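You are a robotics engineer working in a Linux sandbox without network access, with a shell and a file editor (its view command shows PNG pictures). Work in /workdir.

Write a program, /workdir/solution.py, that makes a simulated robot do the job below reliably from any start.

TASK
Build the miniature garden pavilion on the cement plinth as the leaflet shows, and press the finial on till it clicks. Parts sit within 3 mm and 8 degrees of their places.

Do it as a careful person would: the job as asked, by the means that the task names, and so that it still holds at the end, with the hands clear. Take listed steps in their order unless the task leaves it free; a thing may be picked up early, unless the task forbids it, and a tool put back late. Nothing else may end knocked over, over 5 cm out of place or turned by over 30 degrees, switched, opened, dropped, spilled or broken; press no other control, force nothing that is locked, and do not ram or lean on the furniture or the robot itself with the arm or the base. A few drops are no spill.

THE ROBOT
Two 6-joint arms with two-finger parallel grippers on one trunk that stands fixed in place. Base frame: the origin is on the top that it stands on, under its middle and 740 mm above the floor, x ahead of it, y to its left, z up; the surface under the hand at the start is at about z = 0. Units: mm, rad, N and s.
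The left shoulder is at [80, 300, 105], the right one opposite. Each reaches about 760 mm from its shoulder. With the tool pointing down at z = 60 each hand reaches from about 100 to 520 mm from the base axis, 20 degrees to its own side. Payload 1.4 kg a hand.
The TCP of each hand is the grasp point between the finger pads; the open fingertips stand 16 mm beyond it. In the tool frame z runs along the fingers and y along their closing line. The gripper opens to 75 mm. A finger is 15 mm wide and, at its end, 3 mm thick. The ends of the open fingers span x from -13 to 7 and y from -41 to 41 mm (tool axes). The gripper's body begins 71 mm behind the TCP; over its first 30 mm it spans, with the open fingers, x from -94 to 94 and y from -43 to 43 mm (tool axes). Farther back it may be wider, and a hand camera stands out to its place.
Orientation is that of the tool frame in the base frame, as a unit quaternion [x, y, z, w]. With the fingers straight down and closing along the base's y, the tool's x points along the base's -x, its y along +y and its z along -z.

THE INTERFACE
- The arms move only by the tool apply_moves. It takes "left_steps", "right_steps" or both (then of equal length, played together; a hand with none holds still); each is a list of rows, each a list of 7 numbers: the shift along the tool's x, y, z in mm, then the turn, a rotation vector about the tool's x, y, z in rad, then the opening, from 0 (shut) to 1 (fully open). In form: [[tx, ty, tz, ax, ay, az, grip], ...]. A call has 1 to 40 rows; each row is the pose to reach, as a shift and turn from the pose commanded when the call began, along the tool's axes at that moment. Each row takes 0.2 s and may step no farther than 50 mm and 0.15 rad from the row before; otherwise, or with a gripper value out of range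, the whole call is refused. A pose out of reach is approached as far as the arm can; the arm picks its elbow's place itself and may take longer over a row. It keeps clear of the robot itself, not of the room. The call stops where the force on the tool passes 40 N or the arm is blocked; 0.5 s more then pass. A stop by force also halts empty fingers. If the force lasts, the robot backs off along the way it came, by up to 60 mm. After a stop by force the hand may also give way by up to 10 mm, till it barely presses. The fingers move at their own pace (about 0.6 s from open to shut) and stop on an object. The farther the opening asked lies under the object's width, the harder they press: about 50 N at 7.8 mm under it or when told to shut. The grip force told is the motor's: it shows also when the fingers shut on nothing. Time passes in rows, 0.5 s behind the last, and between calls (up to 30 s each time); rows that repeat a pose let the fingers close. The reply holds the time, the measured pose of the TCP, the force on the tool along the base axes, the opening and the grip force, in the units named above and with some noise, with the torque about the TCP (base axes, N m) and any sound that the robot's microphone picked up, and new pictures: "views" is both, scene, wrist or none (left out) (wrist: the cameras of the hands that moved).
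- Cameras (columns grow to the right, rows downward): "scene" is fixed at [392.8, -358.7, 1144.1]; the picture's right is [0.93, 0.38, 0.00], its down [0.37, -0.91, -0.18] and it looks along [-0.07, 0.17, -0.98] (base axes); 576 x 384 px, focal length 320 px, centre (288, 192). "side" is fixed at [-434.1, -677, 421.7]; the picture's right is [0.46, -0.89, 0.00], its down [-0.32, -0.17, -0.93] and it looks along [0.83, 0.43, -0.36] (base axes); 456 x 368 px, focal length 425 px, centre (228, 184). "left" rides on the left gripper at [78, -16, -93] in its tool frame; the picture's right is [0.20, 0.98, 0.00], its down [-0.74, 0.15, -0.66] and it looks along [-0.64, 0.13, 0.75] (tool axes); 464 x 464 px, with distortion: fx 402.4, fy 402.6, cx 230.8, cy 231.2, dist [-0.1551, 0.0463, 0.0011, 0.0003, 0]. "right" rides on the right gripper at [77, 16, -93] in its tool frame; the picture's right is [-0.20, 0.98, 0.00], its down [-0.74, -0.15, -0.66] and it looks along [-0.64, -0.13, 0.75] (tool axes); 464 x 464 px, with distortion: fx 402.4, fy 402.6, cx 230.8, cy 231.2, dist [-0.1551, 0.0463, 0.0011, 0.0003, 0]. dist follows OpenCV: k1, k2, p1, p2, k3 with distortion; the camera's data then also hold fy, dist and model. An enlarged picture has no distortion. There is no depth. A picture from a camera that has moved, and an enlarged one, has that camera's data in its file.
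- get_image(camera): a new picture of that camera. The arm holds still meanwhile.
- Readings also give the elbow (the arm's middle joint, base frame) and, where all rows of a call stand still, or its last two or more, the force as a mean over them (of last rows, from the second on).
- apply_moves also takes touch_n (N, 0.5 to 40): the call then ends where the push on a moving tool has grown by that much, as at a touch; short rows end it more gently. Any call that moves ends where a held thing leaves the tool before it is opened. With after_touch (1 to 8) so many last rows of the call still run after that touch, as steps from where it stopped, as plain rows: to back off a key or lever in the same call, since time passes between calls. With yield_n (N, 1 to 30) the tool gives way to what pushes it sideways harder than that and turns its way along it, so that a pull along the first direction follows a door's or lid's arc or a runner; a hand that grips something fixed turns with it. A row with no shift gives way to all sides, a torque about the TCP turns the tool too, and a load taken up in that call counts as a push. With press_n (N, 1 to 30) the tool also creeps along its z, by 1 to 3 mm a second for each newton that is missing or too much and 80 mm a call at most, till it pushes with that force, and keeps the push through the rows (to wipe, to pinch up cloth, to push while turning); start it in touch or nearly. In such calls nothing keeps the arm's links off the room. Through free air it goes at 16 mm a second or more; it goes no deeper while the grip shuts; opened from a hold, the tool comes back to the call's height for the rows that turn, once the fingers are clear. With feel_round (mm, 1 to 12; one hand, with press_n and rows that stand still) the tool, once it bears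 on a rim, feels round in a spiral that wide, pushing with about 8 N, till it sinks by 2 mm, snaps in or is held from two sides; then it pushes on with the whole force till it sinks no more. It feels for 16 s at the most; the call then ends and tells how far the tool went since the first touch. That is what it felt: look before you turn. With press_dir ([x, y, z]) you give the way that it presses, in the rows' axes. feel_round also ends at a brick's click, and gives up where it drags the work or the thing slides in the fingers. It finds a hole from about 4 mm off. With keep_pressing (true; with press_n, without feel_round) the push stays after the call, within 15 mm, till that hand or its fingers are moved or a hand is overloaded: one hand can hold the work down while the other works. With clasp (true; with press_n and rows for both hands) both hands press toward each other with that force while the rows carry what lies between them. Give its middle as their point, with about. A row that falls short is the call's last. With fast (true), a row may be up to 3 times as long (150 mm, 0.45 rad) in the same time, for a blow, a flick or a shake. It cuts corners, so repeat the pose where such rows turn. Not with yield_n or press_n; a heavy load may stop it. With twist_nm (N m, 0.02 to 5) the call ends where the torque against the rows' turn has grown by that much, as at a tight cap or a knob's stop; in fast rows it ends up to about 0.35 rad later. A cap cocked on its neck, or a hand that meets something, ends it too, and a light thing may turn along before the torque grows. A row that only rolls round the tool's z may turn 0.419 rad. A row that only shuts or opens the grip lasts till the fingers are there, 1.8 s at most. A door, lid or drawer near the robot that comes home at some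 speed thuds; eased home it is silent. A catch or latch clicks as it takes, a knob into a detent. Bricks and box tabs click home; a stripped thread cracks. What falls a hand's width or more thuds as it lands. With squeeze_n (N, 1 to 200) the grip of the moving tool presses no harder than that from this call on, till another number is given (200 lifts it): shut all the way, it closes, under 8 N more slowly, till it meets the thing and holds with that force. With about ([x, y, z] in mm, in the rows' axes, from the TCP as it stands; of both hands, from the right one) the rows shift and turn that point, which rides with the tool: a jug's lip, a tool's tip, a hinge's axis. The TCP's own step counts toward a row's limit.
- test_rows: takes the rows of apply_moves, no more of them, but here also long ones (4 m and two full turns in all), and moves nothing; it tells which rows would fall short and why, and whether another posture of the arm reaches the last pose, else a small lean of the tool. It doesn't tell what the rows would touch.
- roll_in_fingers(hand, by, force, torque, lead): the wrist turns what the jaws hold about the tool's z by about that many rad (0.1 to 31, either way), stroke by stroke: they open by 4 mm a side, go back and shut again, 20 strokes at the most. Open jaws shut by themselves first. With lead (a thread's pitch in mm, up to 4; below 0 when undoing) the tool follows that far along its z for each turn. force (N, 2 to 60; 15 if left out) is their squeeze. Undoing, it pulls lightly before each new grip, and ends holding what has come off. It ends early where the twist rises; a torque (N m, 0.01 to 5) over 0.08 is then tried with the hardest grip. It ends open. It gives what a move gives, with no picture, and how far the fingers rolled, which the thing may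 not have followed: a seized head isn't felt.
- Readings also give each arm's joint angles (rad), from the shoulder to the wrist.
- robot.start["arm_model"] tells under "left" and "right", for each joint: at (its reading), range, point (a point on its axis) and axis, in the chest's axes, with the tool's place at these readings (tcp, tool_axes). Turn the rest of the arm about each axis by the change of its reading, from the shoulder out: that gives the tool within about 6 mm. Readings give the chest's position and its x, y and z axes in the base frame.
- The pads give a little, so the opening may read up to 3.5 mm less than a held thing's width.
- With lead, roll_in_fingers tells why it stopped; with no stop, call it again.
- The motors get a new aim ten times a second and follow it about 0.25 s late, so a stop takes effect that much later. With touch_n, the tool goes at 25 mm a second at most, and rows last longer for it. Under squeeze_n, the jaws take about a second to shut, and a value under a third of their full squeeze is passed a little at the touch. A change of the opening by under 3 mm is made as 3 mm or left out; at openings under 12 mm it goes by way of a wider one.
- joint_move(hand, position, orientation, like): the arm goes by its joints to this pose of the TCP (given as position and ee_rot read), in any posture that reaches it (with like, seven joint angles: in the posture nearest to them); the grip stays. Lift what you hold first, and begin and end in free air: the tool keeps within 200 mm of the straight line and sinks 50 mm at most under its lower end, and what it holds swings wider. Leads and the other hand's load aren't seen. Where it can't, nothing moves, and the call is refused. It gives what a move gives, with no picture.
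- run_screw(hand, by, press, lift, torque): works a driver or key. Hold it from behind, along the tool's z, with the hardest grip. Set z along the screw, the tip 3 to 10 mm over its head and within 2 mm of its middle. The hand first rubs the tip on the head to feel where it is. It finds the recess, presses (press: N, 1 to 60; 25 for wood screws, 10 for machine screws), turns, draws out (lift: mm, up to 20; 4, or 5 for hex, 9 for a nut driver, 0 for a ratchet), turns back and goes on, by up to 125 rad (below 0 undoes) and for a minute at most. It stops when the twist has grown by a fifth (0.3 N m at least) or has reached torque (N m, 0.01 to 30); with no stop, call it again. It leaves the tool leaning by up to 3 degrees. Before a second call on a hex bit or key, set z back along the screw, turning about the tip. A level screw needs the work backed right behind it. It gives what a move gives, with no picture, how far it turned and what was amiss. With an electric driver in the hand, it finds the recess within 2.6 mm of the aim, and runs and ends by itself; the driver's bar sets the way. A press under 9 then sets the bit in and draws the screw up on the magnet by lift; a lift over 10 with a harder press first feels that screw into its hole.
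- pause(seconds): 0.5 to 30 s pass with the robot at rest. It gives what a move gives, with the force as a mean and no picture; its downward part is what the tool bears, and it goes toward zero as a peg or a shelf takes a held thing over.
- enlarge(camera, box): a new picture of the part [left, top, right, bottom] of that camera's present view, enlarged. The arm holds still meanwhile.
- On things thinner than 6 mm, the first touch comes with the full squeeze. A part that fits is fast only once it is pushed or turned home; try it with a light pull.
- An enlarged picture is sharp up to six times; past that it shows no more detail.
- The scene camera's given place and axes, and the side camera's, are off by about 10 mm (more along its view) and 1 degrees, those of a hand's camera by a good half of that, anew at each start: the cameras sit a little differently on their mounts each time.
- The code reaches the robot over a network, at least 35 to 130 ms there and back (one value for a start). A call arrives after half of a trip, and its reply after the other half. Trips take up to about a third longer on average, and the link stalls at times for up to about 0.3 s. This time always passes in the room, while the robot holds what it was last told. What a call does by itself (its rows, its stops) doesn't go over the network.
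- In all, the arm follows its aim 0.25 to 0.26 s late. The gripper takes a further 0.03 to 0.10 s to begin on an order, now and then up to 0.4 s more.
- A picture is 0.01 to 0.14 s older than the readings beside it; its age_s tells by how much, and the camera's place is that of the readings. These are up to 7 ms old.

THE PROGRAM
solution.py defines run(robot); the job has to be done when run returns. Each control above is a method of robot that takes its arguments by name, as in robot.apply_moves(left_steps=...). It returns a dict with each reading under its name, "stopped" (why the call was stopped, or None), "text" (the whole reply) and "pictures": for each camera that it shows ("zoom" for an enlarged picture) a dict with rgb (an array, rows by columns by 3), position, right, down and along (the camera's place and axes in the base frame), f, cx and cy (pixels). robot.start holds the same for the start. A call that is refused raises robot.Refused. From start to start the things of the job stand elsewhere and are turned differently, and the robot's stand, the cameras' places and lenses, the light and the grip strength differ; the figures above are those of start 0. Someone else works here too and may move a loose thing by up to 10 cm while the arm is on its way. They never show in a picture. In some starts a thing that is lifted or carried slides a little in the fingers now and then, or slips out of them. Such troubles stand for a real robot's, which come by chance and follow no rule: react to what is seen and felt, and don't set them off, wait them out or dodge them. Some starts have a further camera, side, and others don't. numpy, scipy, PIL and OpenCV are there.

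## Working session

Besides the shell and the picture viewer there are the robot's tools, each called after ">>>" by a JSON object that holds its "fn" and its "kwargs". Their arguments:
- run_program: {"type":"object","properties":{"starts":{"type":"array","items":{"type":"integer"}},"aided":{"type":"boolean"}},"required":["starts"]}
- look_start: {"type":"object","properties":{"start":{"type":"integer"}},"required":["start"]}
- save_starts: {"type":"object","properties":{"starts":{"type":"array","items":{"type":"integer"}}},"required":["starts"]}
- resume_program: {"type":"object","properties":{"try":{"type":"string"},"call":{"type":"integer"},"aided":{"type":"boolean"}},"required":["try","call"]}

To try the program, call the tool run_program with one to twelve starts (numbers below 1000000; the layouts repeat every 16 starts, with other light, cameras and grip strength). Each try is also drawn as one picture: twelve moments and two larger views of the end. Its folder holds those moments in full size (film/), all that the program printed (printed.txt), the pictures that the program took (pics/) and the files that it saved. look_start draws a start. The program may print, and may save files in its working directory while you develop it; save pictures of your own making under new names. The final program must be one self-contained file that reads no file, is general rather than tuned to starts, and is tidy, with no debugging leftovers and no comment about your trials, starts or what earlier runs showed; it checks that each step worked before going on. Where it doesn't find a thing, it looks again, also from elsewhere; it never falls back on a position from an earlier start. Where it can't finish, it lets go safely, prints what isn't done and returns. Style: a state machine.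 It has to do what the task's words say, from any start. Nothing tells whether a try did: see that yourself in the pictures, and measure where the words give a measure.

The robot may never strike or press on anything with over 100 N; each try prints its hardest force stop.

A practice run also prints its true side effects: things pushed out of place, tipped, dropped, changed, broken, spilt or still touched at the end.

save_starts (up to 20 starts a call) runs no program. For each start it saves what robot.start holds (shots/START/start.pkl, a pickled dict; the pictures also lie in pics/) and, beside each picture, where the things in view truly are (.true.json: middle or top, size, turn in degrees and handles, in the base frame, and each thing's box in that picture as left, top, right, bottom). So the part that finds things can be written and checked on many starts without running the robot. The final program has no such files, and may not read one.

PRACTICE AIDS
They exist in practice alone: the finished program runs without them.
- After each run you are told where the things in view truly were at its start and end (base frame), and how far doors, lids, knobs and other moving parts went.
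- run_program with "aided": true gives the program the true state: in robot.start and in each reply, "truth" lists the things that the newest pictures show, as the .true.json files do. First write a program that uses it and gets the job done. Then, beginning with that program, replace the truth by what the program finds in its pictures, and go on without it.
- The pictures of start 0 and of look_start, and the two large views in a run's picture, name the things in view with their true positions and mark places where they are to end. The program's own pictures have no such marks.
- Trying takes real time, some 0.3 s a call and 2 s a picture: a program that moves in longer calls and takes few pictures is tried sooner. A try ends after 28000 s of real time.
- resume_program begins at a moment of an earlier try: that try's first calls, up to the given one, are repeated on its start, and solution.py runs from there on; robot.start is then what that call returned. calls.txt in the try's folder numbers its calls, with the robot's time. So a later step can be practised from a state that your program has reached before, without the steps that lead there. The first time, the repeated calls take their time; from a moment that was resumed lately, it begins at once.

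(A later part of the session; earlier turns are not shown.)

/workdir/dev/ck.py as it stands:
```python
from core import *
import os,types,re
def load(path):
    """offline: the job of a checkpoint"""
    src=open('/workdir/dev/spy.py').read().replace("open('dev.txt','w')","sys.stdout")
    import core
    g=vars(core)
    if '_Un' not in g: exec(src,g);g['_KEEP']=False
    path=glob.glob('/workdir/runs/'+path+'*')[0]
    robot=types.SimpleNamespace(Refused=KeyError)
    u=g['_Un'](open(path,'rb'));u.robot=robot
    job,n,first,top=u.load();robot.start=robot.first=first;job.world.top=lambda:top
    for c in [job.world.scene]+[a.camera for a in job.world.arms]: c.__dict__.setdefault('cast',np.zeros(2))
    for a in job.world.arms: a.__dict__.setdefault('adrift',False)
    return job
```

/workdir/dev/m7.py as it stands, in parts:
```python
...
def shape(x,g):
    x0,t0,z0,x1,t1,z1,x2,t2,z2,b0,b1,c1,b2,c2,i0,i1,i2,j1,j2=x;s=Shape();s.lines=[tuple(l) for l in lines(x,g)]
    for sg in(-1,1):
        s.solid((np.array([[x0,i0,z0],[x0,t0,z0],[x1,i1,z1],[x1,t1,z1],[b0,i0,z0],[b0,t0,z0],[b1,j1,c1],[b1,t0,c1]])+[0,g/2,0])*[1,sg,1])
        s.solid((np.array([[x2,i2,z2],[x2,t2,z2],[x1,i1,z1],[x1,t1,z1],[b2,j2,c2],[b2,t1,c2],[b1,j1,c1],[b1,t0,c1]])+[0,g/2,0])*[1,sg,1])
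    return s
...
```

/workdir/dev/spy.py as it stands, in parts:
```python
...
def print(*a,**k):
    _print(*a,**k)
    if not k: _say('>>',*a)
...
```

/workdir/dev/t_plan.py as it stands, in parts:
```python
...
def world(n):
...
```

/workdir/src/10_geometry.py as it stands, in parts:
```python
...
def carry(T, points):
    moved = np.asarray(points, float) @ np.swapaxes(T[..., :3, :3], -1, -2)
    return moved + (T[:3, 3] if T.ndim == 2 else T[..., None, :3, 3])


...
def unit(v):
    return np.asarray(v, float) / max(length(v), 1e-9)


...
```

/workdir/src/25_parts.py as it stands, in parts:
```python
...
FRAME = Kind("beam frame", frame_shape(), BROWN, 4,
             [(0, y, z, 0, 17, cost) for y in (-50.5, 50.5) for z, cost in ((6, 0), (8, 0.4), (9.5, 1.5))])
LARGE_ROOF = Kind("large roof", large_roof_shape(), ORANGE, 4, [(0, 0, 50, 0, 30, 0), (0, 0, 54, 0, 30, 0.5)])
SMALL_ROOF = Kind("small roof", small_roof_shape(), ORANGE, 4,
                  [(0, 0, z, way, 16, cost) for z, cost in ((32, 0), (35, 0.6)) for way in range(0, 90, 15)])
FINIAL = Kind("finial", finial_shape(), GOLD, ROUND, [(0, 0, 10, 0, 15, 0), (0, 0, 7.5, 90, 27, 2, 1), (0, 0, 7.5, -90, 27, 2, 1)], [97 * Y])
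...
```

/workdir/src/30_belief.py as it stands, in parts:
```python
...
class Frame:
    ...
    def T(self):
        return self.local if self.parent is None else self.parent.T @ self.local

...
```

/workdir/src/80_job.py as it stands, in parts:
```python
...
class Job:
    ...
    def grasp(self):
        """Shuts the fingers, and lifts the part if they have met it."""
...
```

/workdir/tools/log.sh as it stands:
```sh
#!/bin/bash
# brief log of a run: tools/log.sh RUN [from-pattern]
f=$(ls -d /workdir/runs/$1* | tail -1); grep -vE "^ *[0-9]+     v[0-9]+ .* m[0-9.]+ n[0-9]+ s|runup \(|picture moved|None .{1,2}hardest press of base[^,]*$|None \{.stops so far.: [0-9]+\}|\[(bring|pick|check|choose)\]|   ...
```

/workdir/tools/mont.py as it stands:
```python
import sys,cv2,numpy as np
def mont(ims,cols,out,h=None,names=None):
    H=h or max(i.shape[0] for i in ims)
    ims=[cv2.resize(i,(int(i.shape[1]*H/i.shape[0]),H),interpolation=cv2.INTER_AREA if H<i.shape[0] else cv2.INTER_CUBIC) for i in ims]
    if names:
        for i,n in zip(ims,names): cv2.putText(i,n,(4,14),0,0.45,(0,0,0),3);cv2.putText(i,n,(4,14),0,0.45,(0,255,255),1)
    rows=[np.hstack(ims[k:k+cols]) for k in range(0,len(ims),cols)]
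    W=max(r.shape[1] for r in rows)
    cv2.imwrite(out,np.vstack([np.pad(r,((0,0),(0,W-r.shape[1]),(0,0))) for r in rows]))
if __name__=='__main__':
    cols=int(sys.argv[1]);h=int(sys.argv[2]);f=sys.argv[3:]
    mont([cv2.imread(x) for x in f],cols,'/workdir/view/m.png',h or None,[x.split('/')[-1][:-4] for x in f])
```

View /workdir/view/m.png

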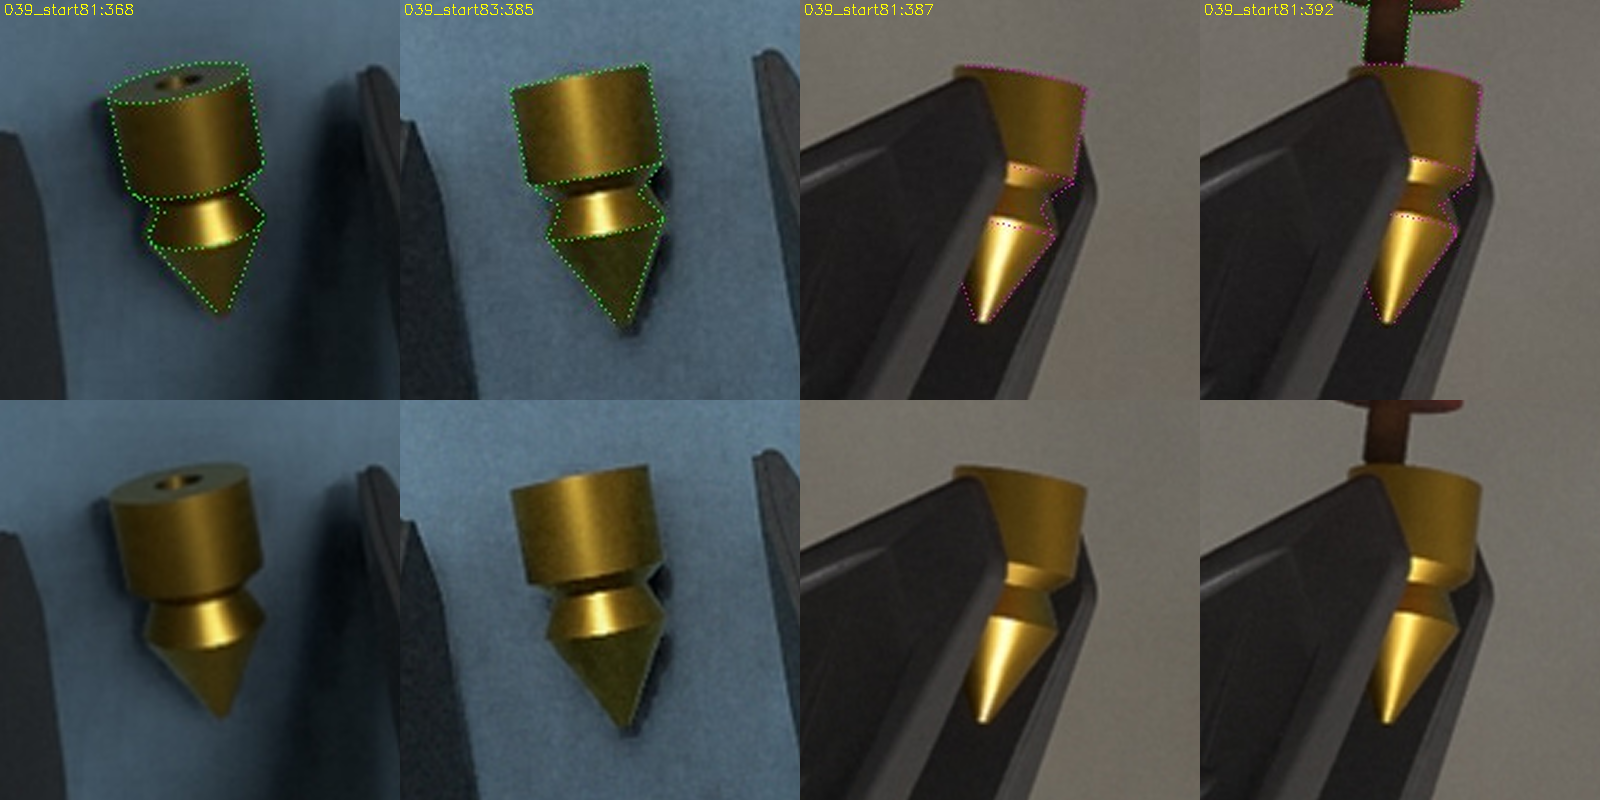

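```bash
cd /workdir && cat src/35_vision.py
```

```text
# ----------------------------------------------------------------------------
# Vision: a shape's pose is found by laying its edges on those of a picture.
# ----------------------------------------------------------------------------

def told_pose(picture):
    return pose(nearest_rotation(np.array([picture[k] for k in ("right", "down", "along")], float).T), picture["position"])


class Camera(Frame):
    """cast: by how much its colours are off, going by the blue of the table top in its first picture."""
    BLUE = np.array([-0.245, -0.135])

    def __init__(self, belief, parent, local, covariance, picture):
        super().__init__(belief, parent, local, covariance)
        logs = np.log(cv2.blur(np.ascontiguousarray(picture["rgb"]), (5, 5)).reshape(-1, 3) + 8.0)
        off = -np.diff(logs[logs[:, 1] > 4.3]) - self.BLUE
        blue = off[(np.abs(off) < 0.16).all(1)]
        self.cast = np.median(blue, 0) if len(blue) > 0.03 * len(logs) else np.zeros(2)


class View:
    """A picture without distortion, taken by a camera."""
    MARGIN = 60

    def __init__(self, picture, camera):
        self.camera, self.f, self.centre = camera, picture["f"], np.array([picture["cx"], picture["cy"]]) - 0.5
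        self.rgb = np.ascontiguousarray(picture["rgb"])
        self.size = np.array(self.rgb.shape[1::-1])
        self.image = cv2.GaussianBlur(np.log(self.rgb.astype(np.float32) + 25), (0, 0), 0.8)
        self.grain = float(np.median(np.linalg.norm(self.image[2::3, ::3] - self.image[:-2:3, ::3], axis=2))) / 2
        self._coarse, self._masks = {}, {}

    @cached_property
    def colours(self):
        """Each pixel's hue in degrees, its saturation and its brightness."""
        rgb = cv2.GaussianBlur(self.rgb.astype(np.float32), (0, 0), 0.8)
        red, green, blue = cv2.split(np.log(rgb + 8))
        saturation, hue = cv2.cartToPolar(red - green - float(self.camera.cast[0] + 0.01),
                                          green - blue - float(self.camera.cast[1] + 0.06), angleInDegrees=True)
        return hue, saturation, rgb[..., 1]

    def mask(self, colour):
        if colour not in self._masks:
            self._masks[colour] = colour.mask(self).astype(np.float32)
        return self._masks[colour]

    def project(self, points):
        """The pixels of points that are given in the camera's frame."""
        return points[..., :2] / np.maximum(points[..., 2:], 1.0) * self.f + self.centre

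    def at(self, image, points):
        """What an image of this view holds at these points of the room; 0 outside of it."""
        pixels = self.project(carry(inverse(self.camera.T), np.atleast_2d(points))).astype(np.float32)
        pixels = pixels.reshape(len(pixels), -1, 2)
        return cv2.remap(image, pixels, None, cv2.INTER_LINEAR).reshape(np.shape(points)[:-1])

    def contains(self, pixels, border=4):
        return ((pixels > border) & (pixels < self.size - 1 - border)).all(-1)

    def edge_offsets(self, pixels, normals, reach):
        """For each pixel: how far along its normal edges of the same direction lie, and how sure each is."""
        steps = np.arange(-reach - 2, reach + 3)
        along = normals[:, ::-1] * [1, -1]
        strips = []
        for side in -2, 0, 2:
            at = (pixels[:, None] + normals[:, None] * steps[:, None] + side * along[:, None]).astype(np.float32)
            strips.append(cv2.remap(self.image, at[..., 0], at[..., 1], cv2.INTER_LINEAR, borderMode=cv2.BORDER_REPLICATE))
        mean = sum(strips) / 3
        across = np.linalg.norm(mean[:, 2:] - mean[:, :-2], axis=2) / 2
        lengthwise = np.linalg.norm(strips[2] - strips[0], axis=2)[:, 2:-2] / 4
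        a, b, c = across[:, :-2], across[:, 1:-1], across[:, 2:]
        floor = 0.005 + 1.2 * self.grain
        peak = (b >= a) & (b > c) & (b > floor) & (lengthwise < 0.5 * b + self.grain)
        offsets = steps[2:-2] + np.clip(0.5 * (a - c) / np.minimum(a - 2 * b + c, -1e-9), -1, 1)
        return offsets, np.where(peak, np.minimum(np.sqrt(b / (5 * floor)), 1), 0)

    def coarse_edges(self, shrink):
        """Smooth maps of the edges in 12 directions, on a grid that is shrink pixels wide."""
        if shrink not in self._coarse:
            small = cv2.resize(self.image, None, fx=1 / shrink, fy=1 / shrink, interpolation=cv2.INTER_AREA)
            gx, gy = cv2.Sobel(small, cv2.CV_32F, 1, 0) / 8, cv2.Sobel(small, cv2.CV_32F, 0, 1) / 8
            maps = []
            for a in np.arange(12) * np.pi / 12:
                across = np.linalg.norm(gx * np.cos(a) + gy * np.sin(a), axis=2)
                along = np.linalg.norm(gy * np.cos(a) - gx * np.sin(a), axis=2)
                edge = np.sqrt(np.clip((across - 1.5 * along - 0.5 * self.grain) / 0.08, 0, 1))
                maps.append(cv2.GaussianBlur(edge, (0, 0), 0.8) - 0.7 * cv2.GaussianBlur(edge, (0, 0), 4))
            self._coarse[shrink] = np.pad(np.array(maps, np.float32), [(0, 0)] + [(self.MARGIN, self.MARGIN)] * 2)
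        return self._coarse[shrink]


class Sight:
    """A shape in a view. T: its pose in the camera's frame, expected with this covariance.
    beside, before: (shape, pose, halo) of what may hide it, in its own frame and in the camera's."""
    EDGE_NOISE = 1.5

    def __init__(self, view, shape, T, covariance, beside=(), before=()):
        self.view, self.shape, self.beside, self.before = view, shape, beside, before
        self.T, self.expected, self.covariance, self.firmness = T, T, covariance, np.linalg.inv(covariance)

    def showing(self, points):
        """Which of these points of the shape the camera can see."""
        back, seen = inverse(self.T), carry(self.T, points)
        keep = np.flatnonzero(self.view.contains(self.view.project(seen)) & (seen[:, 2] > 15))
        covers = [(self.shape, np.eye(4), -0.12), *self.beside] + [(s, back @ T, halo) for s, T, halo in self.before]
        for shape, T, halo in covers:
            into = inverse(T)
            keep = keep[~shape.hides(carry(into, points[keep]), carry(into, back[:3, 3]), halo)]
        return keep

    def sample(self, step=5.0):
        """Spreads points over the edges that show."""
        lines = self.shape.edges(inverse(self.T)[:3, 3])
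        ends = self.view.project(carry(self.T, lines))
        span = np.linalg.norm(ends[:, 1] - ends[:, 0], axis=1) + 1e-9
        marks = np.r_[0, np.cumsum(np.minimum(span, 1500) * (carry(self.T, lines)[..., 2] > 15).all(1))]
        at = np.arange(step / 2, marks[-1], step)
        line = np.searchsorted(marks, at) - 1
        points = lines[line, 0] + (lines[line, 1] - lines[line, 0]) * ((at - marks[line]) / np.diff(marks)[line])[:, None]
        keep = self.showing(points)
        self.points = points[keep]
        self.normals = ((ends[:, 1] - ends[:, 0]) / span[:, None])[line[keep], ::-1] * [-1, 1]
        return len(keep)

    def pixels(self):
        return self.view.project(carry(self.T, self.points))

    def rates(self, directions):
        """How the points move along these picture directions as the pose changes."""
        Q = carry(self.T, self.points)
        g = np.c_[directions, -(directions * Q[:, :2]).sum(1) / Q[:, 2]] * self.view.f / Q[:, 2:] @ self.T[:3, :3]
        return np.c_[g, np.cross(self.points, g)]

    def refine(self, widths):
        """Fits the pose to ever nearer edges. support: the share of the shape's edges that the picture bears out."""
        self.support, self.information, self.pull = 0.0, np.zeros((6, 6)), np.zeros(6)
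        for width in widths:
            if self.sample() < 6:
                return
            start, rows = self.pixels(), np.arange(len(self.points))
            offsets, sureness = self.view.edge_offsets(start, self.normals, int(2.5 * width) + 1)
            for last in False, False, False, False, True:
                left = offsets - ((self.pixels() - start) * self.normals).sum(1)[:, None]
                weights = sureness / (1 + (left / width) ** 2) ** 2
                best, J = weights.argmax(1), self.rates(self.normals)
                weighted = J.T * weights[rows, best] / max(self.EDGE_NOISE, width) ** 2
                self.information, self.pull = weighted @ J, weighted @ left[rows, best]
                if not last:
                    self.T = nudge(self.T, np.linalg.solve(self.information + self.firmness,
                                                           self.pull + self.firmness @ gap(self.T, self.expected)))
            self.support = float((sureness / (1 + (left / 1.6) ** 2) ** 2).max(1).mean())

    @property
    def strain(self):
        off = gap(self.expected, self.T)
        return float(off @ self.firmness @ off)

    def shares(self, colour):
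        """How much of what faces the camera is in sight, and how much of that has this colour."""
        skin = self.shape.skin
        seen = skin[self.showing(skin)]
        if len(seen) < 3:
            return 0.0, 0.0
        facing = (~self.shape.hides(skin, inverse(self.T)[:3, 3])).sum()
        return len(seen) / facing, float(self.view.at(self.view.mask(colour), carry(self.view.camera.T @ self.T, seen)).mean())

    def is_of(self, colour):
        """Whether the shape is there: by its edges alone, or by them and its colour."""
        return self.merit > 0.62 or self.merit > 0.45 and self.shares(colour)[1] > 0.2

    def apartness(self, colour):
        """How much of what lies right around the shape has another colour."""
        outline = cv2.convexHull(self.view.project(carry(self.T, self.shape.corners)).astype(np.int32))
        ring = cv2.fillConvexPoly(cv2.polylines(np.zeros(self.view.size[::-1], np.uint8), [outline], True, 1, 16), outline, 0)
        return 1 - cv2.mean(self.view.mask(colour), ring)[0]

    def guesses(self, draws):
        """Poses that lay the shape's edges on edges of the picture, each with its score, the best first."""
        if self.sample(7.0) < 8:
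            return []
        keep = np.linspace(0, len(self.points) - 1, min(len(self.points), 200)).astype(int)
        self.points, self.normals = self.points[keep], self.normals[keep]
        pixels, C = self.pixels(), self.covariance
        J = np.stack([self.rates(np.tile(d, (len(keep), 1))) for d in np.eye(2)], 1)
        slide = J.mean(0)
        S = slide @ C @ slide.T + np.eye(2)
        gain = C @ slide.T @ np.linalg.inv(S)
        shrink = 3 if np.ptp(pixels, axis=0).max() > 130 else 2
        reach = np.minimum(np.ceil(3 * np.sqrt(np.diag(S)) / shrink), View.MARGIN - 2).astype(int) + 1
        grid = np.stack(np.meshgrid(*[np.arange(-r, r + 1) for r in reach]), -1)
        unlikely = 0.004 * np.einsum("...i,ij,...j", grid * shrink, np.linalg.inv(S), grid * shrink)
        windows = np.lib.stride_tricks.sliding_window_view(self.view.coarse_edges(shrink), grid.shape[:2], axis=(1, 2))
        layer = np.round(np.arctan2(self.normals[:, 1], self.normals[:, 0]) * 12 / np.pi).astype(int) % 12
        random, root, found = np.random.default_rng(0), np.linalg.cholesky(C), []
        for k in range(draws):
            later = k > draws // 2
            change = (found[k % 5][1] if later else 0) + root @ random.normal(size=6) * (0.4 if later else 1.1) * (k > 0)
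            change -= gain @ slide @ change
            cells = np.round((pixels + J @ change + 0.5) / shrink - 0.5).astype(int) + View.MARGIN - reach
            cells = np.clip(cells, 0, np.array(windows.shape[2:0:-1]) - 1)
            score = windows[layer, cells[:, 1], cells[:, 0]].mean(0) - unlikely
            best = np.unravel_index(score.argmax(), score.shape)
            found = sorted(found + [(score[best], change + gain @ (grid[best] * shrink))], key=lambda each: -each[0])
        chosen = []
        for score, change in found:
            if all(((J @ (change - other)) ** 2).sum(1).mean() > 9 for _, other in chosen):
                chosen.append((score, change))
        return [(score, nudge(self.T, change)) for score, change in chosen]

    def blur(self):
        """By how many pixels the edges may lie off where they are expected."""
        J = self.rates(self.normals)
        return np.sqrt(np.einsum("ni,ij,nj->", J, self.covariance, J) / len(J))

    @property
    def merit(self):
        return self.support * min(len(self.points) / 12, 1) - 0.003 * self.strain

    @property
    def evidence(self):
        """Unlike merit, this does not gain from a pose in which faint edges would be hidden."""
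        return (self.support - 0.15) * len(self.points)

    def search(self, count=3, draws=50):
        """Finds the pose, from as far as it may be."""
        if self.sample() >= 6 and self.blur() > 1.5:
            tried = []
            for self.T in [self.T] + [T for _, T in self.guesses(draws)[:count]]:
                self.refine((4.0, 2.2, 1.2))
                tried.append((self.merit, self.T))
            self.T = max(tried, key=lambda each: each[0])[1]
        self.refine((1.8, 1.2))
        return self


def box_around(whole, seen, radius):
    """The part of a camera's picture that shows a ball, whose middle is given in the camera's frame."""
    size = np.array(whole["rgb"].shape[1::-1])
    part = size * np.clip(2 * radius * whole["f"] / seen[2] / size.min(), 1 / 8, 1)
    corner = np.clip(seen[:2] / seen[2] * whole["f"] + [whole["cx"], whole["cy"]] - part / 2, 0, size - part)
    return np.r_[corner, corner + part].astype(int).tolist()


def mosaic(whole, tiles, zoom):
    """One sharp picture from enlarged tiles, each matched in brightness to the whole picture."""
    size = tuple(zoom * np.array(whole["rgb"].shape[1::-1]))
    plain = cv2.resize(whole["rgb"], size, interpolation=cv2.INTER_CUBIC)
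    sharp = dict(whole, rgb=plain.copy(), **{key: whole[key] * zoom for key in ("f", "cx", "cy")})
    for tile in tiles:
        scale = sharp["f"] / tile["f"]
        M = np.c_[scale * np.eye(2), [sharp[c] - 0.5 - scale * (tile[c] - 0.5) for c in ("cx", "cy")]]
        laid = cv2.warpAffine(tile["rgb"], M, size, flags=cv2.INTER_CUBIC, borderMode=cv2.BORDER_REPLICATE)
        inside = cv2.warpAffine(np.ones(tile["rgb"].shape[:2], np.uint8), M, size, flags=cv2.INTER_NEAREST) > 0
        gain = np.median((plain[inside][::7] + 1.0) / (laid[inside][::7] + 1.0))
        sharp["rgb"][inside] = np.clip(laid[inside] * gain, 0, 255)
    return sharp
```

```bash
cd /workdir && cat src/50_room.py; cat dev/pics.py
```

```text
# ----------------------------------------------------------------------------
# Planning: a height map of what stands on the table, and ways that keep clear of it.
# ----------------------------------------------------------------------------

class Room:
    """bodies: (shape, pose) pairs; bounds: the part of the room that the arms keep to; spheres: the other arm,
    which they keep apart from; cramped: by how much each of the clearances may fall short."""
    CELL, ORIGIN, SIZE = 2.0, np.array([-400.0, -1000.0]), (660, 1000)
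    MARGINS = np.array([2, 6, 12, 20, 32, 46, 52, 60, 70])
    FLOOR, LINK = -1.0, 5
    COSTS = np.array([np.inf, 3.0, 1.0, 0.25, 0.0])

    def __init__(self, bodies, bounds, spheres):
        self.spheres, self.apart, self.cramped = spheres, 130, np.zeros(3)
        self.top = np.full(self.SIZE, 900.0, np.float32)
        low, high = self.cells(np.array(bounds))
        self.top[low[0]:high[0], low[1]:high[1]] = self.FLOOR
        for shape, T in bodies:
            for corners, faces in zip(shape.solids, shape.faces):
                self.paint(carry(T, corners), faces @ inverse(T))
        maps, grown, steps = [], self.top, 0
        for margin in self.MARGINS:
            while steps * self.CELL < margin:
                grown = cv2.dilate(grown, cv2.getStructuringElement((cv2.MORPH_RECT, cv2.MORPH_CROSS, cv2.MORPH_CROSS)[steps % 3], (3, 3)))
                steps += 1
            maps.append(grown + (0.75 * margin - 0.5))
        self.maps = np.array(maps, np.float32)

    def cells(self, points):
        return np.clip(((points[..., :2] - self.ORIGIN) / self.CELL + 0.5).astype(int), 0, np.array(self.SIZE) - 1)

    def paint(self, corners, faces):
        low, high = self.cells(corners.min(0)), self.cells(corners.max(0)) + 1
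        grid = np.stack(np.mgrid[low[0]:high[0], low[1]:high[1]], -1) * self.CELL + self.ORIGIN
        slope = np.where(np.abs(faces[:, 2]) < 1e-3, 1e-3, faces[:, 2])
        z = -(grid @ faces[:, :2].T + faces[:, 3] - 0.05) / slope
        top, bottom = z[..., slope > 0].min(-1), z[..., slope < 0].max(-1)
        patch = self.top[low[0]:high[0], low[1]:high[1]]
        np.maximum(patch, np.where(top >= bottom, top, self.FLOOR), out=patch)

    def freedom(self, points, grades):
        """For each set of points: 0 if one is closer than its margin, up to 4 if all keep three margins more."""
        cells = self.cells(points)
        cells = cells[..., 0] * self.SIZE[1] + cells[..., 1] + grades * self.top.size
        return sum((points[..., 2] > self.maps.take(cells + k * self.top.size)).all(-1).astype(int) for k in range(4))

    def headroom(self, points):
        """How far points could sink before one meets something; below 0 if they stick in something."""
        return (points[:, 2] - self.maps[0][tuple(self.cells(points).T)]).min()

    def measure(self, arm, q, opening, load=None):
        """For each posture: its freedom, and its clearances from the arm itself, the other arm and the upright joint's axis."""
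        def nearest(points, centres):
            return np.linalg.norm(points[..., None, :] - centres[..., None, :, :], axis=-1).min((-1, -2))

        points, grades = gripper_cloud(round(opening), arm.camera_side)
        if load is not None:
            points, grades = np.vstack([points, load]), np.r_[grades, np.zeros(len(load), int)]
        tools, bones = arm.tool_at(q), arm.bones(q)
        points, palm, camera = [carry(tools, each) for each in (points, PALM[None], arm.told_mount[None, :3, 3] - 25 * Z)]
        skin, upper_arm = points[..., 5::12, :], np.concatenate([bones[..., :1, :] - 55 * Z, bones[..., :8, :]], -2)
        own = np.min([nearest(palm, upper_arm) - 124, nearest(camera, upper_arm) - 70, nearest(skin, upper_arm) - 50], 0)
        other = np.minimum(nearest(np.concatenate([palm, bones], -2), self.spheres), nearest(np.concatenate([camera, skin], -2), self.spheres) + 40)
        freedom = np.minimum(self.freedom(points, grades), self.freedom(bones[..., 3:, :], self.LINK))
        return freedom, np.stack([own, other - self.apart, arm.chain.outreach(q) - 40], -1)

    def cost(self, arm, q, opening, load=None):
        """What each posture costs for coming near things, the other arm or the arm itself."""
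        freedom, clearances = self.measure(arm, q, opening, load)
        return self.COSTS[np.minimum(freedom, np.clip((clearances + self.cramped).min(-1) // 8 + 1, 0, 4).astype(int))]


def rising(arm, tools, straight):
    """Joint paths away from tool poses: straight up, then by the shoulder alone, which is always in reach."""
    column = arm.solve(shifted(tools[..., None, :, :], Z * np.linspace(0, straight, int(straight / 14) + 2)[:, None]))
    lever = np.linalg.norm(tools[..., :2, 3] - arm.chain.base[:2], axis=-1)
    swing = np.array([10, 22, 36, 52]) / np.maximum(lever[..., None], 250)
    return np.concatenate([column, column[..., -1:, :] - swing[..., None] * np.eye(6)[SHOULDER]], -2)


def approach_costs(arm, room, tools, straight, opening):
    """What it costs to bring the tool down to each of these poses, and away again."""
    paths = rising(arm, tools, straight)
    costs = arm.chain.strain(paths).max(-1)
    for pick in slice(0, 1), slice(1, None):
        open_ = np.isfinite(costs)
        if open_.any():
            costs[open_] += room.cost(arm, paths[open_][:, pick], opening).mean(-1)
    return costs


def route(arm, room, goal):
    """A joint path through free air from where the arm is to goal, or None."""
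    def through(*stops):
        stops = [arm.q, *stops, goal]
        legs = [np.linspace(a, b, int(np.abs(b - a).max() / (1.6 * DEG)) + 2)[1:] for a, b in zip(stops, stops[1:])]
        path = np.vstack(legs)
        costs = room.cost(arm, path, arm.opening, arm.load())
        leaving = np.logical_and.accumulate(~np.isfinite(costs)) & (np.arange(len(path)) < 4)
        return np.where(leaving, 10, costs).sum() + 0.03 * len(path), path

    def raised(q, degrees):
        return np.clip(q - np.eye(6)[SHOULDER] * degrees * DEG, *(arm.chain.limits + [0.08, -0.08]).T)

    room.cramped[0] = max(room.cramped[0], 10 - room.measure(arm, goal, arm.opening, arm.load())[1][0])
    tries = [through()]
    for first, last in (5, 5), (12, 12), (22, 22), (35, 35), (10, 35), (35, 10), (55, 55):
        if min(cost for cost, _ in tries) > 0.03 * len(tries[0][1]) + 1.2:
            tries.append(through(raised(arm.q, first), raised(goal, last)))
    random = np.random.default_rng(0)
    if not np.isfinite(min(cost for cost, _ in tries)):
        tries.append(through(raised(arm.q, 10), np.r_[arm.q[0], arm.HOME[1:]], np.r_[goal[0], arm.HOME[1:]], raised(goal, 10)))
    for _ in range(60):
        if not np.isfinite(min(cost for cost, _ in tries)):
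            middle = raised((arm.q + goal + arm.HOME) / 3 + random.normal(size=6) * 0.4, 0)
            tries.append(through(raised(arm.q, random.uniform(0, 30)), middle, raised(goal, random.uniform(0, 30))))
    cost, path = min(tries, key=lambda each: each[0])
    return path if np.isfinite(cost) else None


def viewpoints(arm, room, point, nearest, farthest, count, aslant=False):
    """Postures, as unlike each other as may be, in which the hand's camera looks at a point from well clear of things.
    aslant: more from the side than from above, and with the point anywhere around the picture's middle."""
    random, mount, n = np.random.default_rng(int(arm.reply["t"])), arm.camera.local, 900 if aslant else 300
    bearing = np.arctan2(*(point - arm.chain.base)[1::-1])
    R = tool_axes(bearing + random.uniform(-1, 1, n) * (95 if aslant else 60) * DEG, random.uniform(-10 if aslant else -25, 42, n) * DEG)
    seen = np.c_[random.uniform((-0.3, -0.4), (0.3, 0.15), (n, 2)) * aslant, np.ones(n)] * random.uniform(nearest, farthest, (n, 1))
    tools = pose(R, point - (R @ carry(mount, seen)[..., None])[..., 0])
    costs = approach_costs(arm, room, shifted(tools, -Z * 40), 0, FULL_GAP) + arm.chain.strain(arm.solve(tools))
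    postures = arm.solve(tools[np.argsort(costs)[:min(np.isfinite(costs).sum(), 8 * count)]])
    chosen = list(postures[:1])
    while 0 < len(chosen) < min(count, len(postures)):
        chosen.append(postures[np.linalg.norm(postures[:, None] - chosen, axis=2).min(1).argmax()])
    return chosen


class Grasp:
    """A pinch at (x, y, z) across a width, with the hand's heading and tilt in degrees, on a part that
    stands upright or lies in one of its other ways. T: the tool's pose in the part's frame.
    It costs more the more it is tilted, and the nearer the part's foot comes to the edge of the camera's picture."""

    def __init__(self, kind, tilt, x, y, z, heading, width, cost, lying=0):
        R = tool_axes(heading * DEG, tilt * DEG)
        self.T = (inverse(kind.rests[lying]) if lying else np.eye(4)) @ pose(R, np.array([x, y, z]) - R @ PAD)
        foot = PAD - z * R[2] - [79, 0, -94]
        off_centre = 41 + np.arctan2(foot[0], foot[2]) / DEG
        self.tilt, self.width = tilt, width
        self.cost = cost + (min(abs(tilt - 12), 60) / 40) ** 2 + 3 * (tilt < -40) + np.clip((off_centre - 21) / 6, 0, 1.5) ** 2


@lru_cache(maxsize=None)
def grasps_of(kind):
    return np.array([Grasp(kind, tilt, *hold) for hold in kind.holds for tilt in range(-120, 121, 10)])


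BULB_GRASPS = np.array([Grasp(FINIAL, tilt, 0, 0, 18.5, 0, 13, 0) for tilt in range(0, 71, 10)])


def grasp_costs(arm, room, kind, T, grasps, straight, play):
    """For each of these grasps on a part at T: the cost of its best way in, and the tool's pose for that."""
    tools = kind.equals(T) @ np.array([grasp.T for grasp in grasps]).reshape(-1, 1, 4, 4)
    widths, costs = np.array([grasp.width for grasp in grasps]), np.full(tools.shape[:2], np.inf)
    for width in set(widths):
        some = (widths == width)[:, None] & (tools[..., 2, 2] < 0.3) & (np.abs(tools[..., 2, 1]) < 0.4)
        costs[some] = approach_costs(arm, room, tools[some], straight, min(width + play, FULL_GAP))
    return costs.min(1), tools[np.arange(len(tools)), costs.argmin(1)]
from ck import *
from PIL import Image
def pic(run,n):
    f=glob.glob(f'/workdir/runs/{run}/pics/{n:03d}_*.json')[0];p=json.load(open(f));p['rgb']=np.array(Image.open(f[:-4]+'png').convert('RGB'));return p
```

```bash
cd /workdir && tools/log.sh 039_start84 "errand step" 150 | head -48; for s in 81 83 94 84; do echo "$s: $(grep -E 'errand|dip ->withdraw|sink ->withdraw' runs/039_start$s/dev.txt | awk '/errand/{printf " %s",$3=="low"||$3=="drum"||$3=="grooved"?$4:$3} /withdraw/{printf "x"}')"; done
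```

```text
 58 errand step block right tilt -10 hold (0.0 7.0 15.5) cost 8.0 drop 0 place (0.0 -87.2 7.0)
 60 find step block True (188.8 -429.9 10.0) yaw 67 lean 0
 62 around (-0.6 0.4 0.7 -0.6 0.1 -0.1) runups 0
 63 grip 0 45.2
 78 watcher (-80 351 125) own (18 64 133)
 87 hover ->withdraw call=84 (4.1 9.9 16.0 3.2 -1.8 0.1) F(-1.3 -3.5 15.7) runups 3 aim (0.0 0.0)
 99 hover ->withdraw call=98 (2.2 12.5 15.6 4.5 -1.1 0.2) F(-1.2 -3.2 16.5) runups 3 aim (-0.7 -0.9)
 113 hover ->withdraw call=112 (-0.7 11.0 15.4 4.4 -0.8 0.3) F(-1.9 -2.0 16.3) runups 3 aim (-1.1 -1.5)
 126 hover ->withdraw call=126 (-2.7 11.5 15.3 4.6 -0.3 0.2) F(-1.6 -2.4 15.5) runups 3 aim (-1.5 -1.9)
 138 hover ->withdraw call=141 (-0.2 10.8 15.3 4.6 -0.7 0.2) F(-1.8 -2.5 16.5) runups 3 aim (-0.6 -2.4)
 150 hover ->withdraw call=156 (-1.1 12.1 15.4 4.3 -0.9 0.2) F(-1.6 -3.0 17.4) runups 3 aim (-1.6 -0.2)
 163 hover ->withdraw call=170 (-2.3 10.9 15.5 4.6 -0.6 0.0) F(-1.3 -1.7 16.1) runups 3 aim (-1.1 -3.2)
 165 >> withdraw: the step block does not go into its place
 165 [recover] t=232 call=173
 166 grip 0 45.2
 168 [survey] t=237 call=176
 186 errand step block right tilt -10 hold (0.0 7.0 15.5) cost 14.5 drop 0 place (0.0 -87.2 7.0)
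 202 watcher (-73 400 98) own (19 68 131)
 213 hover ->dip call=212 (1.2 0.7 2.9 0.3 -0.9 -0.2) F(0.5 0.4 0.7) runups 4 aim (0.0 0.0)
 215 dip ->sink call=215 (-0.3 0.1 -4.1 0.1 0.5 -0.4) F(0.5 0.7 1.4) 
 217 sink ->release call=218 (-0.2 0.3 -7.0 0.2 0.1 0.2) F(-0.2 -1.0 5.8) 
 220 >> The step block is in its place.
 220 checked (-0.1 0.3 0.3 -0.7 -0.0 0.0) at (286.0 -198.5 17.1)
 222 errand drum stool right tilt 40 hold (0.0 0.0 19.5) cost 5.5 drop 4 place (-29.0 -14.0 18.0)
 232 around (-0.9 -0.7 -0.3 -0.0 -0.2 -0.4) runups 2
 233 grip 0 14.4
 246 watcher (-51 321 179) own (-5 -138 34)
 258 hover ->dip call=260 (0.1 -1.8 2.9 -0.6 0.1 -0.1) F(0.6 0.5 1.4) runups 4 aim (0.0 0.0)
 260 dip ->sink call=263 (-1.0 0.2 -4.2 1.1 0.4 -0.1) F(-0.9 0.0 1.7) 
 263 sink ->release call=266 (0.6 -0.2 -10.4 -0.0 -0.1 0.3) F(0.0 -1.0 1.1) 
 266 >> The drum stool is in its place.
 266 checked (0.2 0.0 0.3 0.1 0.2 0.0) at (268.3 -122.0 30.8)
 267 errand drum stool right tilt 50 hold (0.0 0.0 19.5) cost 5.8 drop 4 place (29.0 -14.0 18.0)
 276 around (0.3 1.7 -0.1 -0.3 0.2 -0.3) runups 2
 278 grip 0 14.6
 289 watcher (-76 306 132) own (-101 -97 6)
 303 hover ->dip call=310 (0.9 0.2 3.7 -0.2 -0.5 -0.1) F(-0.1 -1.2 1.5) runups 5 aim (0.0 0.0)
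 305 dip ->sink call=313 (0.3 0.3 -5.1 0.2 0.9 0.2) F(-0.2 -0.2 1.2) 
 307 v152 drum stool False m0.64 n22 (0.59 0.11)
 307 sink ->release call=316 (0.4 0.2 -9.8 -0.3 -0.2 0.3) F(0.1 -0.6 2.3) 
 310 >> The drum stool is in its place.
 310 checked (-0.1 0.1 0.3 0.1 -0.0 -0.0) at (324.6 -129.5 30.8)
 311 errand miniature table right tilt 20 hold (0.0 0.0 30.0) cost 6.2 drop 0 place (0.0 4.0 18.0)
 317 around (0.4 -0.6 -1.4 -0.1 -0.1 -0.0) runups 1
 318 grip 0 29.4
 328 watcher (-11 398 99) own (-109 -57 82)
 339 hover ->dip call=355 (0.3 0.6 2.3 0.0 -0.4 -0.1) F(-0.1 0.0 1.4) runups 4 aim (0.0 0.0)
 341 dip ->sink call=358 (-0.5 0.2 -5.1 -0.2 0.7 0.3) F(-0.2 -1.0 1.4) 
81:  step stool stool miniature post post post post lattice railing railing beam large small finial finial
83:  step step miniature stool stool post post post post lattice railingxx railing beam large large small finial finial finial
94:  step stool stool miniature post post post post post lattice railing railing beam large small finial finial
84:  step step stool stool miniature post post post post latticex railing railing beam large small finial finial
```

```bash
cd /workdir && sed -n '/watcher (-80 351/,/hover ->withdraw call=84/p' runs/039_start84/dev.txt | sed "s|  *| |g" | cut -c1-130 | head -30; n=$(sed -n '/watcher (-80 351/,/hover ->withdraw call=84/p' runs/039_start84/dev.txt | grep -oE "v[0-9]+" | uniq | tail -2 | tr -d v); python3 tools/mont.py 3 480 $(for k in $n; do printf "runs/039_start84/v%03d.jpg " $k; done) runs/039_start84/film/03_137s.png
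```

```text
 78 watcher (-80 351 125) own (18 64 133)
 80 runup (-0.19 -1.29 -1.22 1.30 -1.38 0.28) (2.6 3.3 11.7)
 80 v28 plinth m0.88 n578 s0 (0.1 0.1 -0.1 0.0 0.0 0.0)
 80 v28 step block m0.91 n101 s3 (0.3 0.1 0.9 -0.0 -0.1 -0.0)
 81 v29 plinth m0.89 n397 s5 (-0.6 0.8 0.7 0.1 0.1 0.1)
 81 v29 step block m0.91 n107 s1 (0.0 0.1 0.2 -0.1 0.0 -0.0)
 83 runup (0.13 -1.33 -1.34 1.13 -1.64 0.43) (3.3 5.5 12.8)
 83 v30 plinth m0.88 n579 s1 (-0.3 0.2 0.0 -0.0 0.0 -0.0)
 83 v30 step block m0.91 n102 s0 (-0.2 0.1 0.0 -0.0 0.0 -0.0)
 84 v31 plinth m0.91 n400 s2 (-0.2 0.1 0.4 0.0 0.0 0.1)
 84 v31 step block m0.90 n107 s0 (0.0 0.1 0.2 -0.0 0.0 -0.0)
 86 runup (0.07 -1.29 -1.11 0.54 -2.36 0.23) (3.9 7.3 12.9)
 86 v32 plinth m0.87 n581 s1 (-0.1 0.2 -0.1 0.0 0.0 0.0)
 86 v32 step block m0.90 n102 s1 (-0.3 0.1 -0.1 -0.0 0.0 -0.0)
 87 v33 plinth m0.89 n426 s2 (-0.4 0.2 0.3 -0.0 0.0 0.1)
 87 v33 step block m0.90 n107 s0 (0.0 0.1 0.1 -0.0 0.0 -0.0)
 87 hover ->withdraw call=84 (4.1 9.9 16.0 3.2 -1.8 0.1) F(-1.3 -3.5 15.7) runups 3 aim (0.0 0.0)
```

View /workdir/view/m.png

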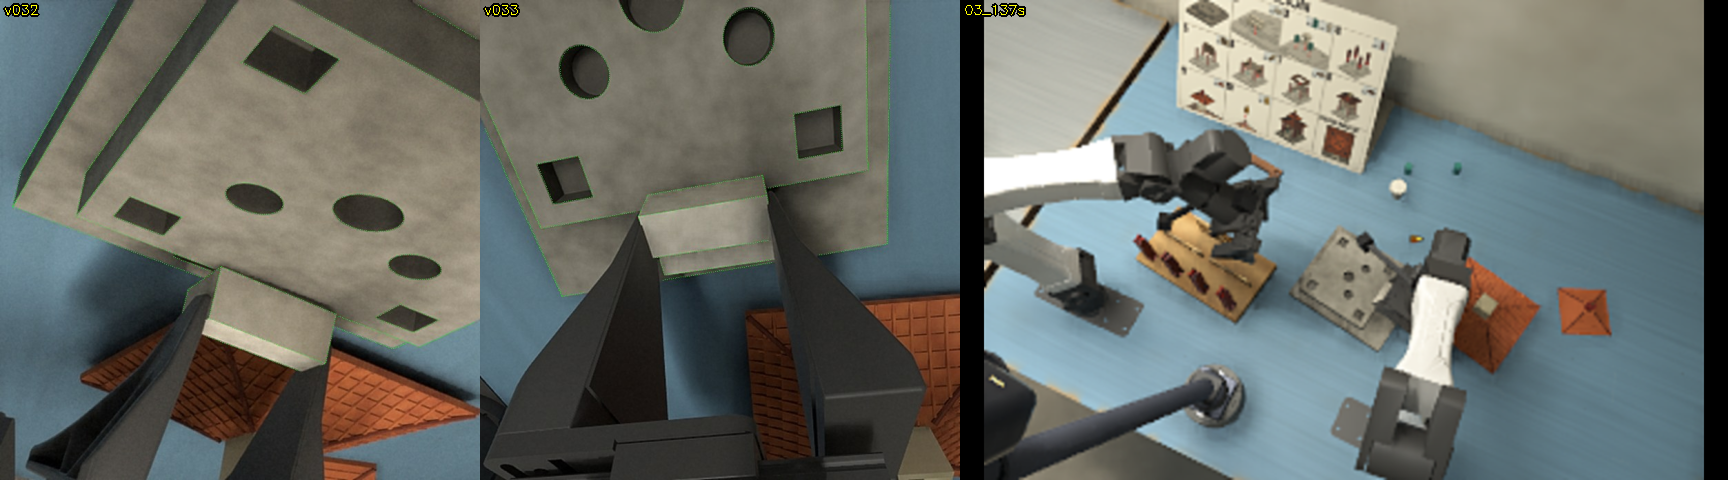

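```bash
cd /workdir/dev && cat > t_stack.py <<'E'
from ck import *
import sys,io,contextlib
for run in sys.argv[1:]:
  for d in sorted(glob.glob(f'/workdir/runs/{run}*')):
    cks=sorted(glob.glob(d+'/ck*_check.pkl'));al=sorted(glob.glob(d+'/ck*'))
    out=[]
    for c in cks[-6:]:
        try:
            j=load(c.split('runs/')[1]);e=j.errand
            if e.part.kind not in (FRAME,LARGE_ROOF,SMALL_ROOF,FINIAL): continue
            k=load(al[al.index(c)+1].split('runs/')[1])
        except Exception as x: continue
        part=[p for p in k.world.parts if p.kind is e.part.kind][0]
        u=unit((part.middle-e.arm.chain.base)[:2]);R=k.world.plinth.T[:2,:2]
        off=R@carry(part.local,part.shape.middle)[:2]
        out.append(f'{part.kind.name[:5]} {e.arm.side[0]}{e.grasp.tilt:3d} r{off@u:+.1f} t{off@[-u[1],u[0]]:+.1f}')
    print(d[-11:],' | '.join(out))
E
python3 t_stack.py 036 037 038 039 2>&1 | tail -30; cat ../src/40_chain.py | sed -n 1,136p | grep -n -i "nan\|def " 
```

```text
036_start65 
036_start66 beam  r 20 r-0.0 t+0.4 | large r 30 r-0.7 t-0.3 | small r 30 r-0.9 t-0.4 | finia r-60 r+0.7 t-0.3 | finia r 30 r+0.4 t-0.2
036_start67 
036_start78 
037_start68 
037_start69 
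037_start76 
037_start79 
038_start68 beam  l 20 r+0.3 t-0.9 | large r 30 r-0.2 t-0.1 | small r 30 r-0.2 t-0.1 | finia r 90 r+0.5 t-0.5 | finia l 40 r+0.3 t+0.5
038_start69 beam  l 20 r+0.0 t-0.2 | large r 20 r-0.4 t-0.3 | small r 30 r-0.2 t-0.5 | finia r 60 r-0.7 t-2.4
038_start76 beam  r 20 r+0.2 t-0.3 | large r 20 r+0.3 t-0.4 | small r 40 r-0.1 t-0.7 | finia r 90 r+0.5 t-0.9 | finia r 30 r+0.6 t-0.9
038_start79 beam  r 20 r+0.1 t+0.2 | large r 30 r+0.3 t+0.1 | small r 30 r+0.2 t-0.2 | finia r 90 r+2.2 t-1.4 | finia r 30 r+2.0 t-1.1
039_start81 beam  l 20 r+0.4 t+0.1 | large r 30 r+0.5 t-0.7 | small r 30 r+1.2 t-1.0 | finia r 60 r+1.0 t-2.0
039_start83 beam  l 10 r+0.2 t+0.1 | large l 50 r+0.5 t+0.9 | small r 40 r+1.5 t-0.7 | finia r 80 r+2.9 t+1.0 | finia l 30 r-1.4 t+2.5
039_start84 beam  l 20 r-0.1 t-0.2 | large r 30 r-0.2 t-0.2 | small r 40 r-0.6 t-0.3 | finia r 60 r-0.9 t+1.6 | finia l 40 r-0.1 t-1.1
039_start94 beam  r 20 r+0.3 t+0.2 | large r 30 r+1.1 t+0.0 | small r 30 r+1.2 t+0.2 | finia r 90 r+1.5 t+0.3 | finia r 40 r+1.5 t+0.1
13:def tool_axes(heading, tilt):
21:    def __init__(self, start, side):
38:    def links(self, q):
46:    def forward(self, q):
49:    def jacobian(self, q, point=None):
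57:    def weight(self, q):
63:    def solve(self, T):
64:        """The joint angles for each pose, limits aside; NaN where it is too far."""
74:        bend = np.arccos(np.where(np.abs(cosine) < 1, cosine, np.nan))
80:    def outreach(self, q):
86:    def strain(self, q):
91:        room = np.nan_to_num(room, nan=-1)
94:    def bones(self, q):
108:def gripper_shape(opening):
120:def gripper_cloud(opening, camera_side):
122:    def along(line, step):
125:    def box(low, high, counts):
```

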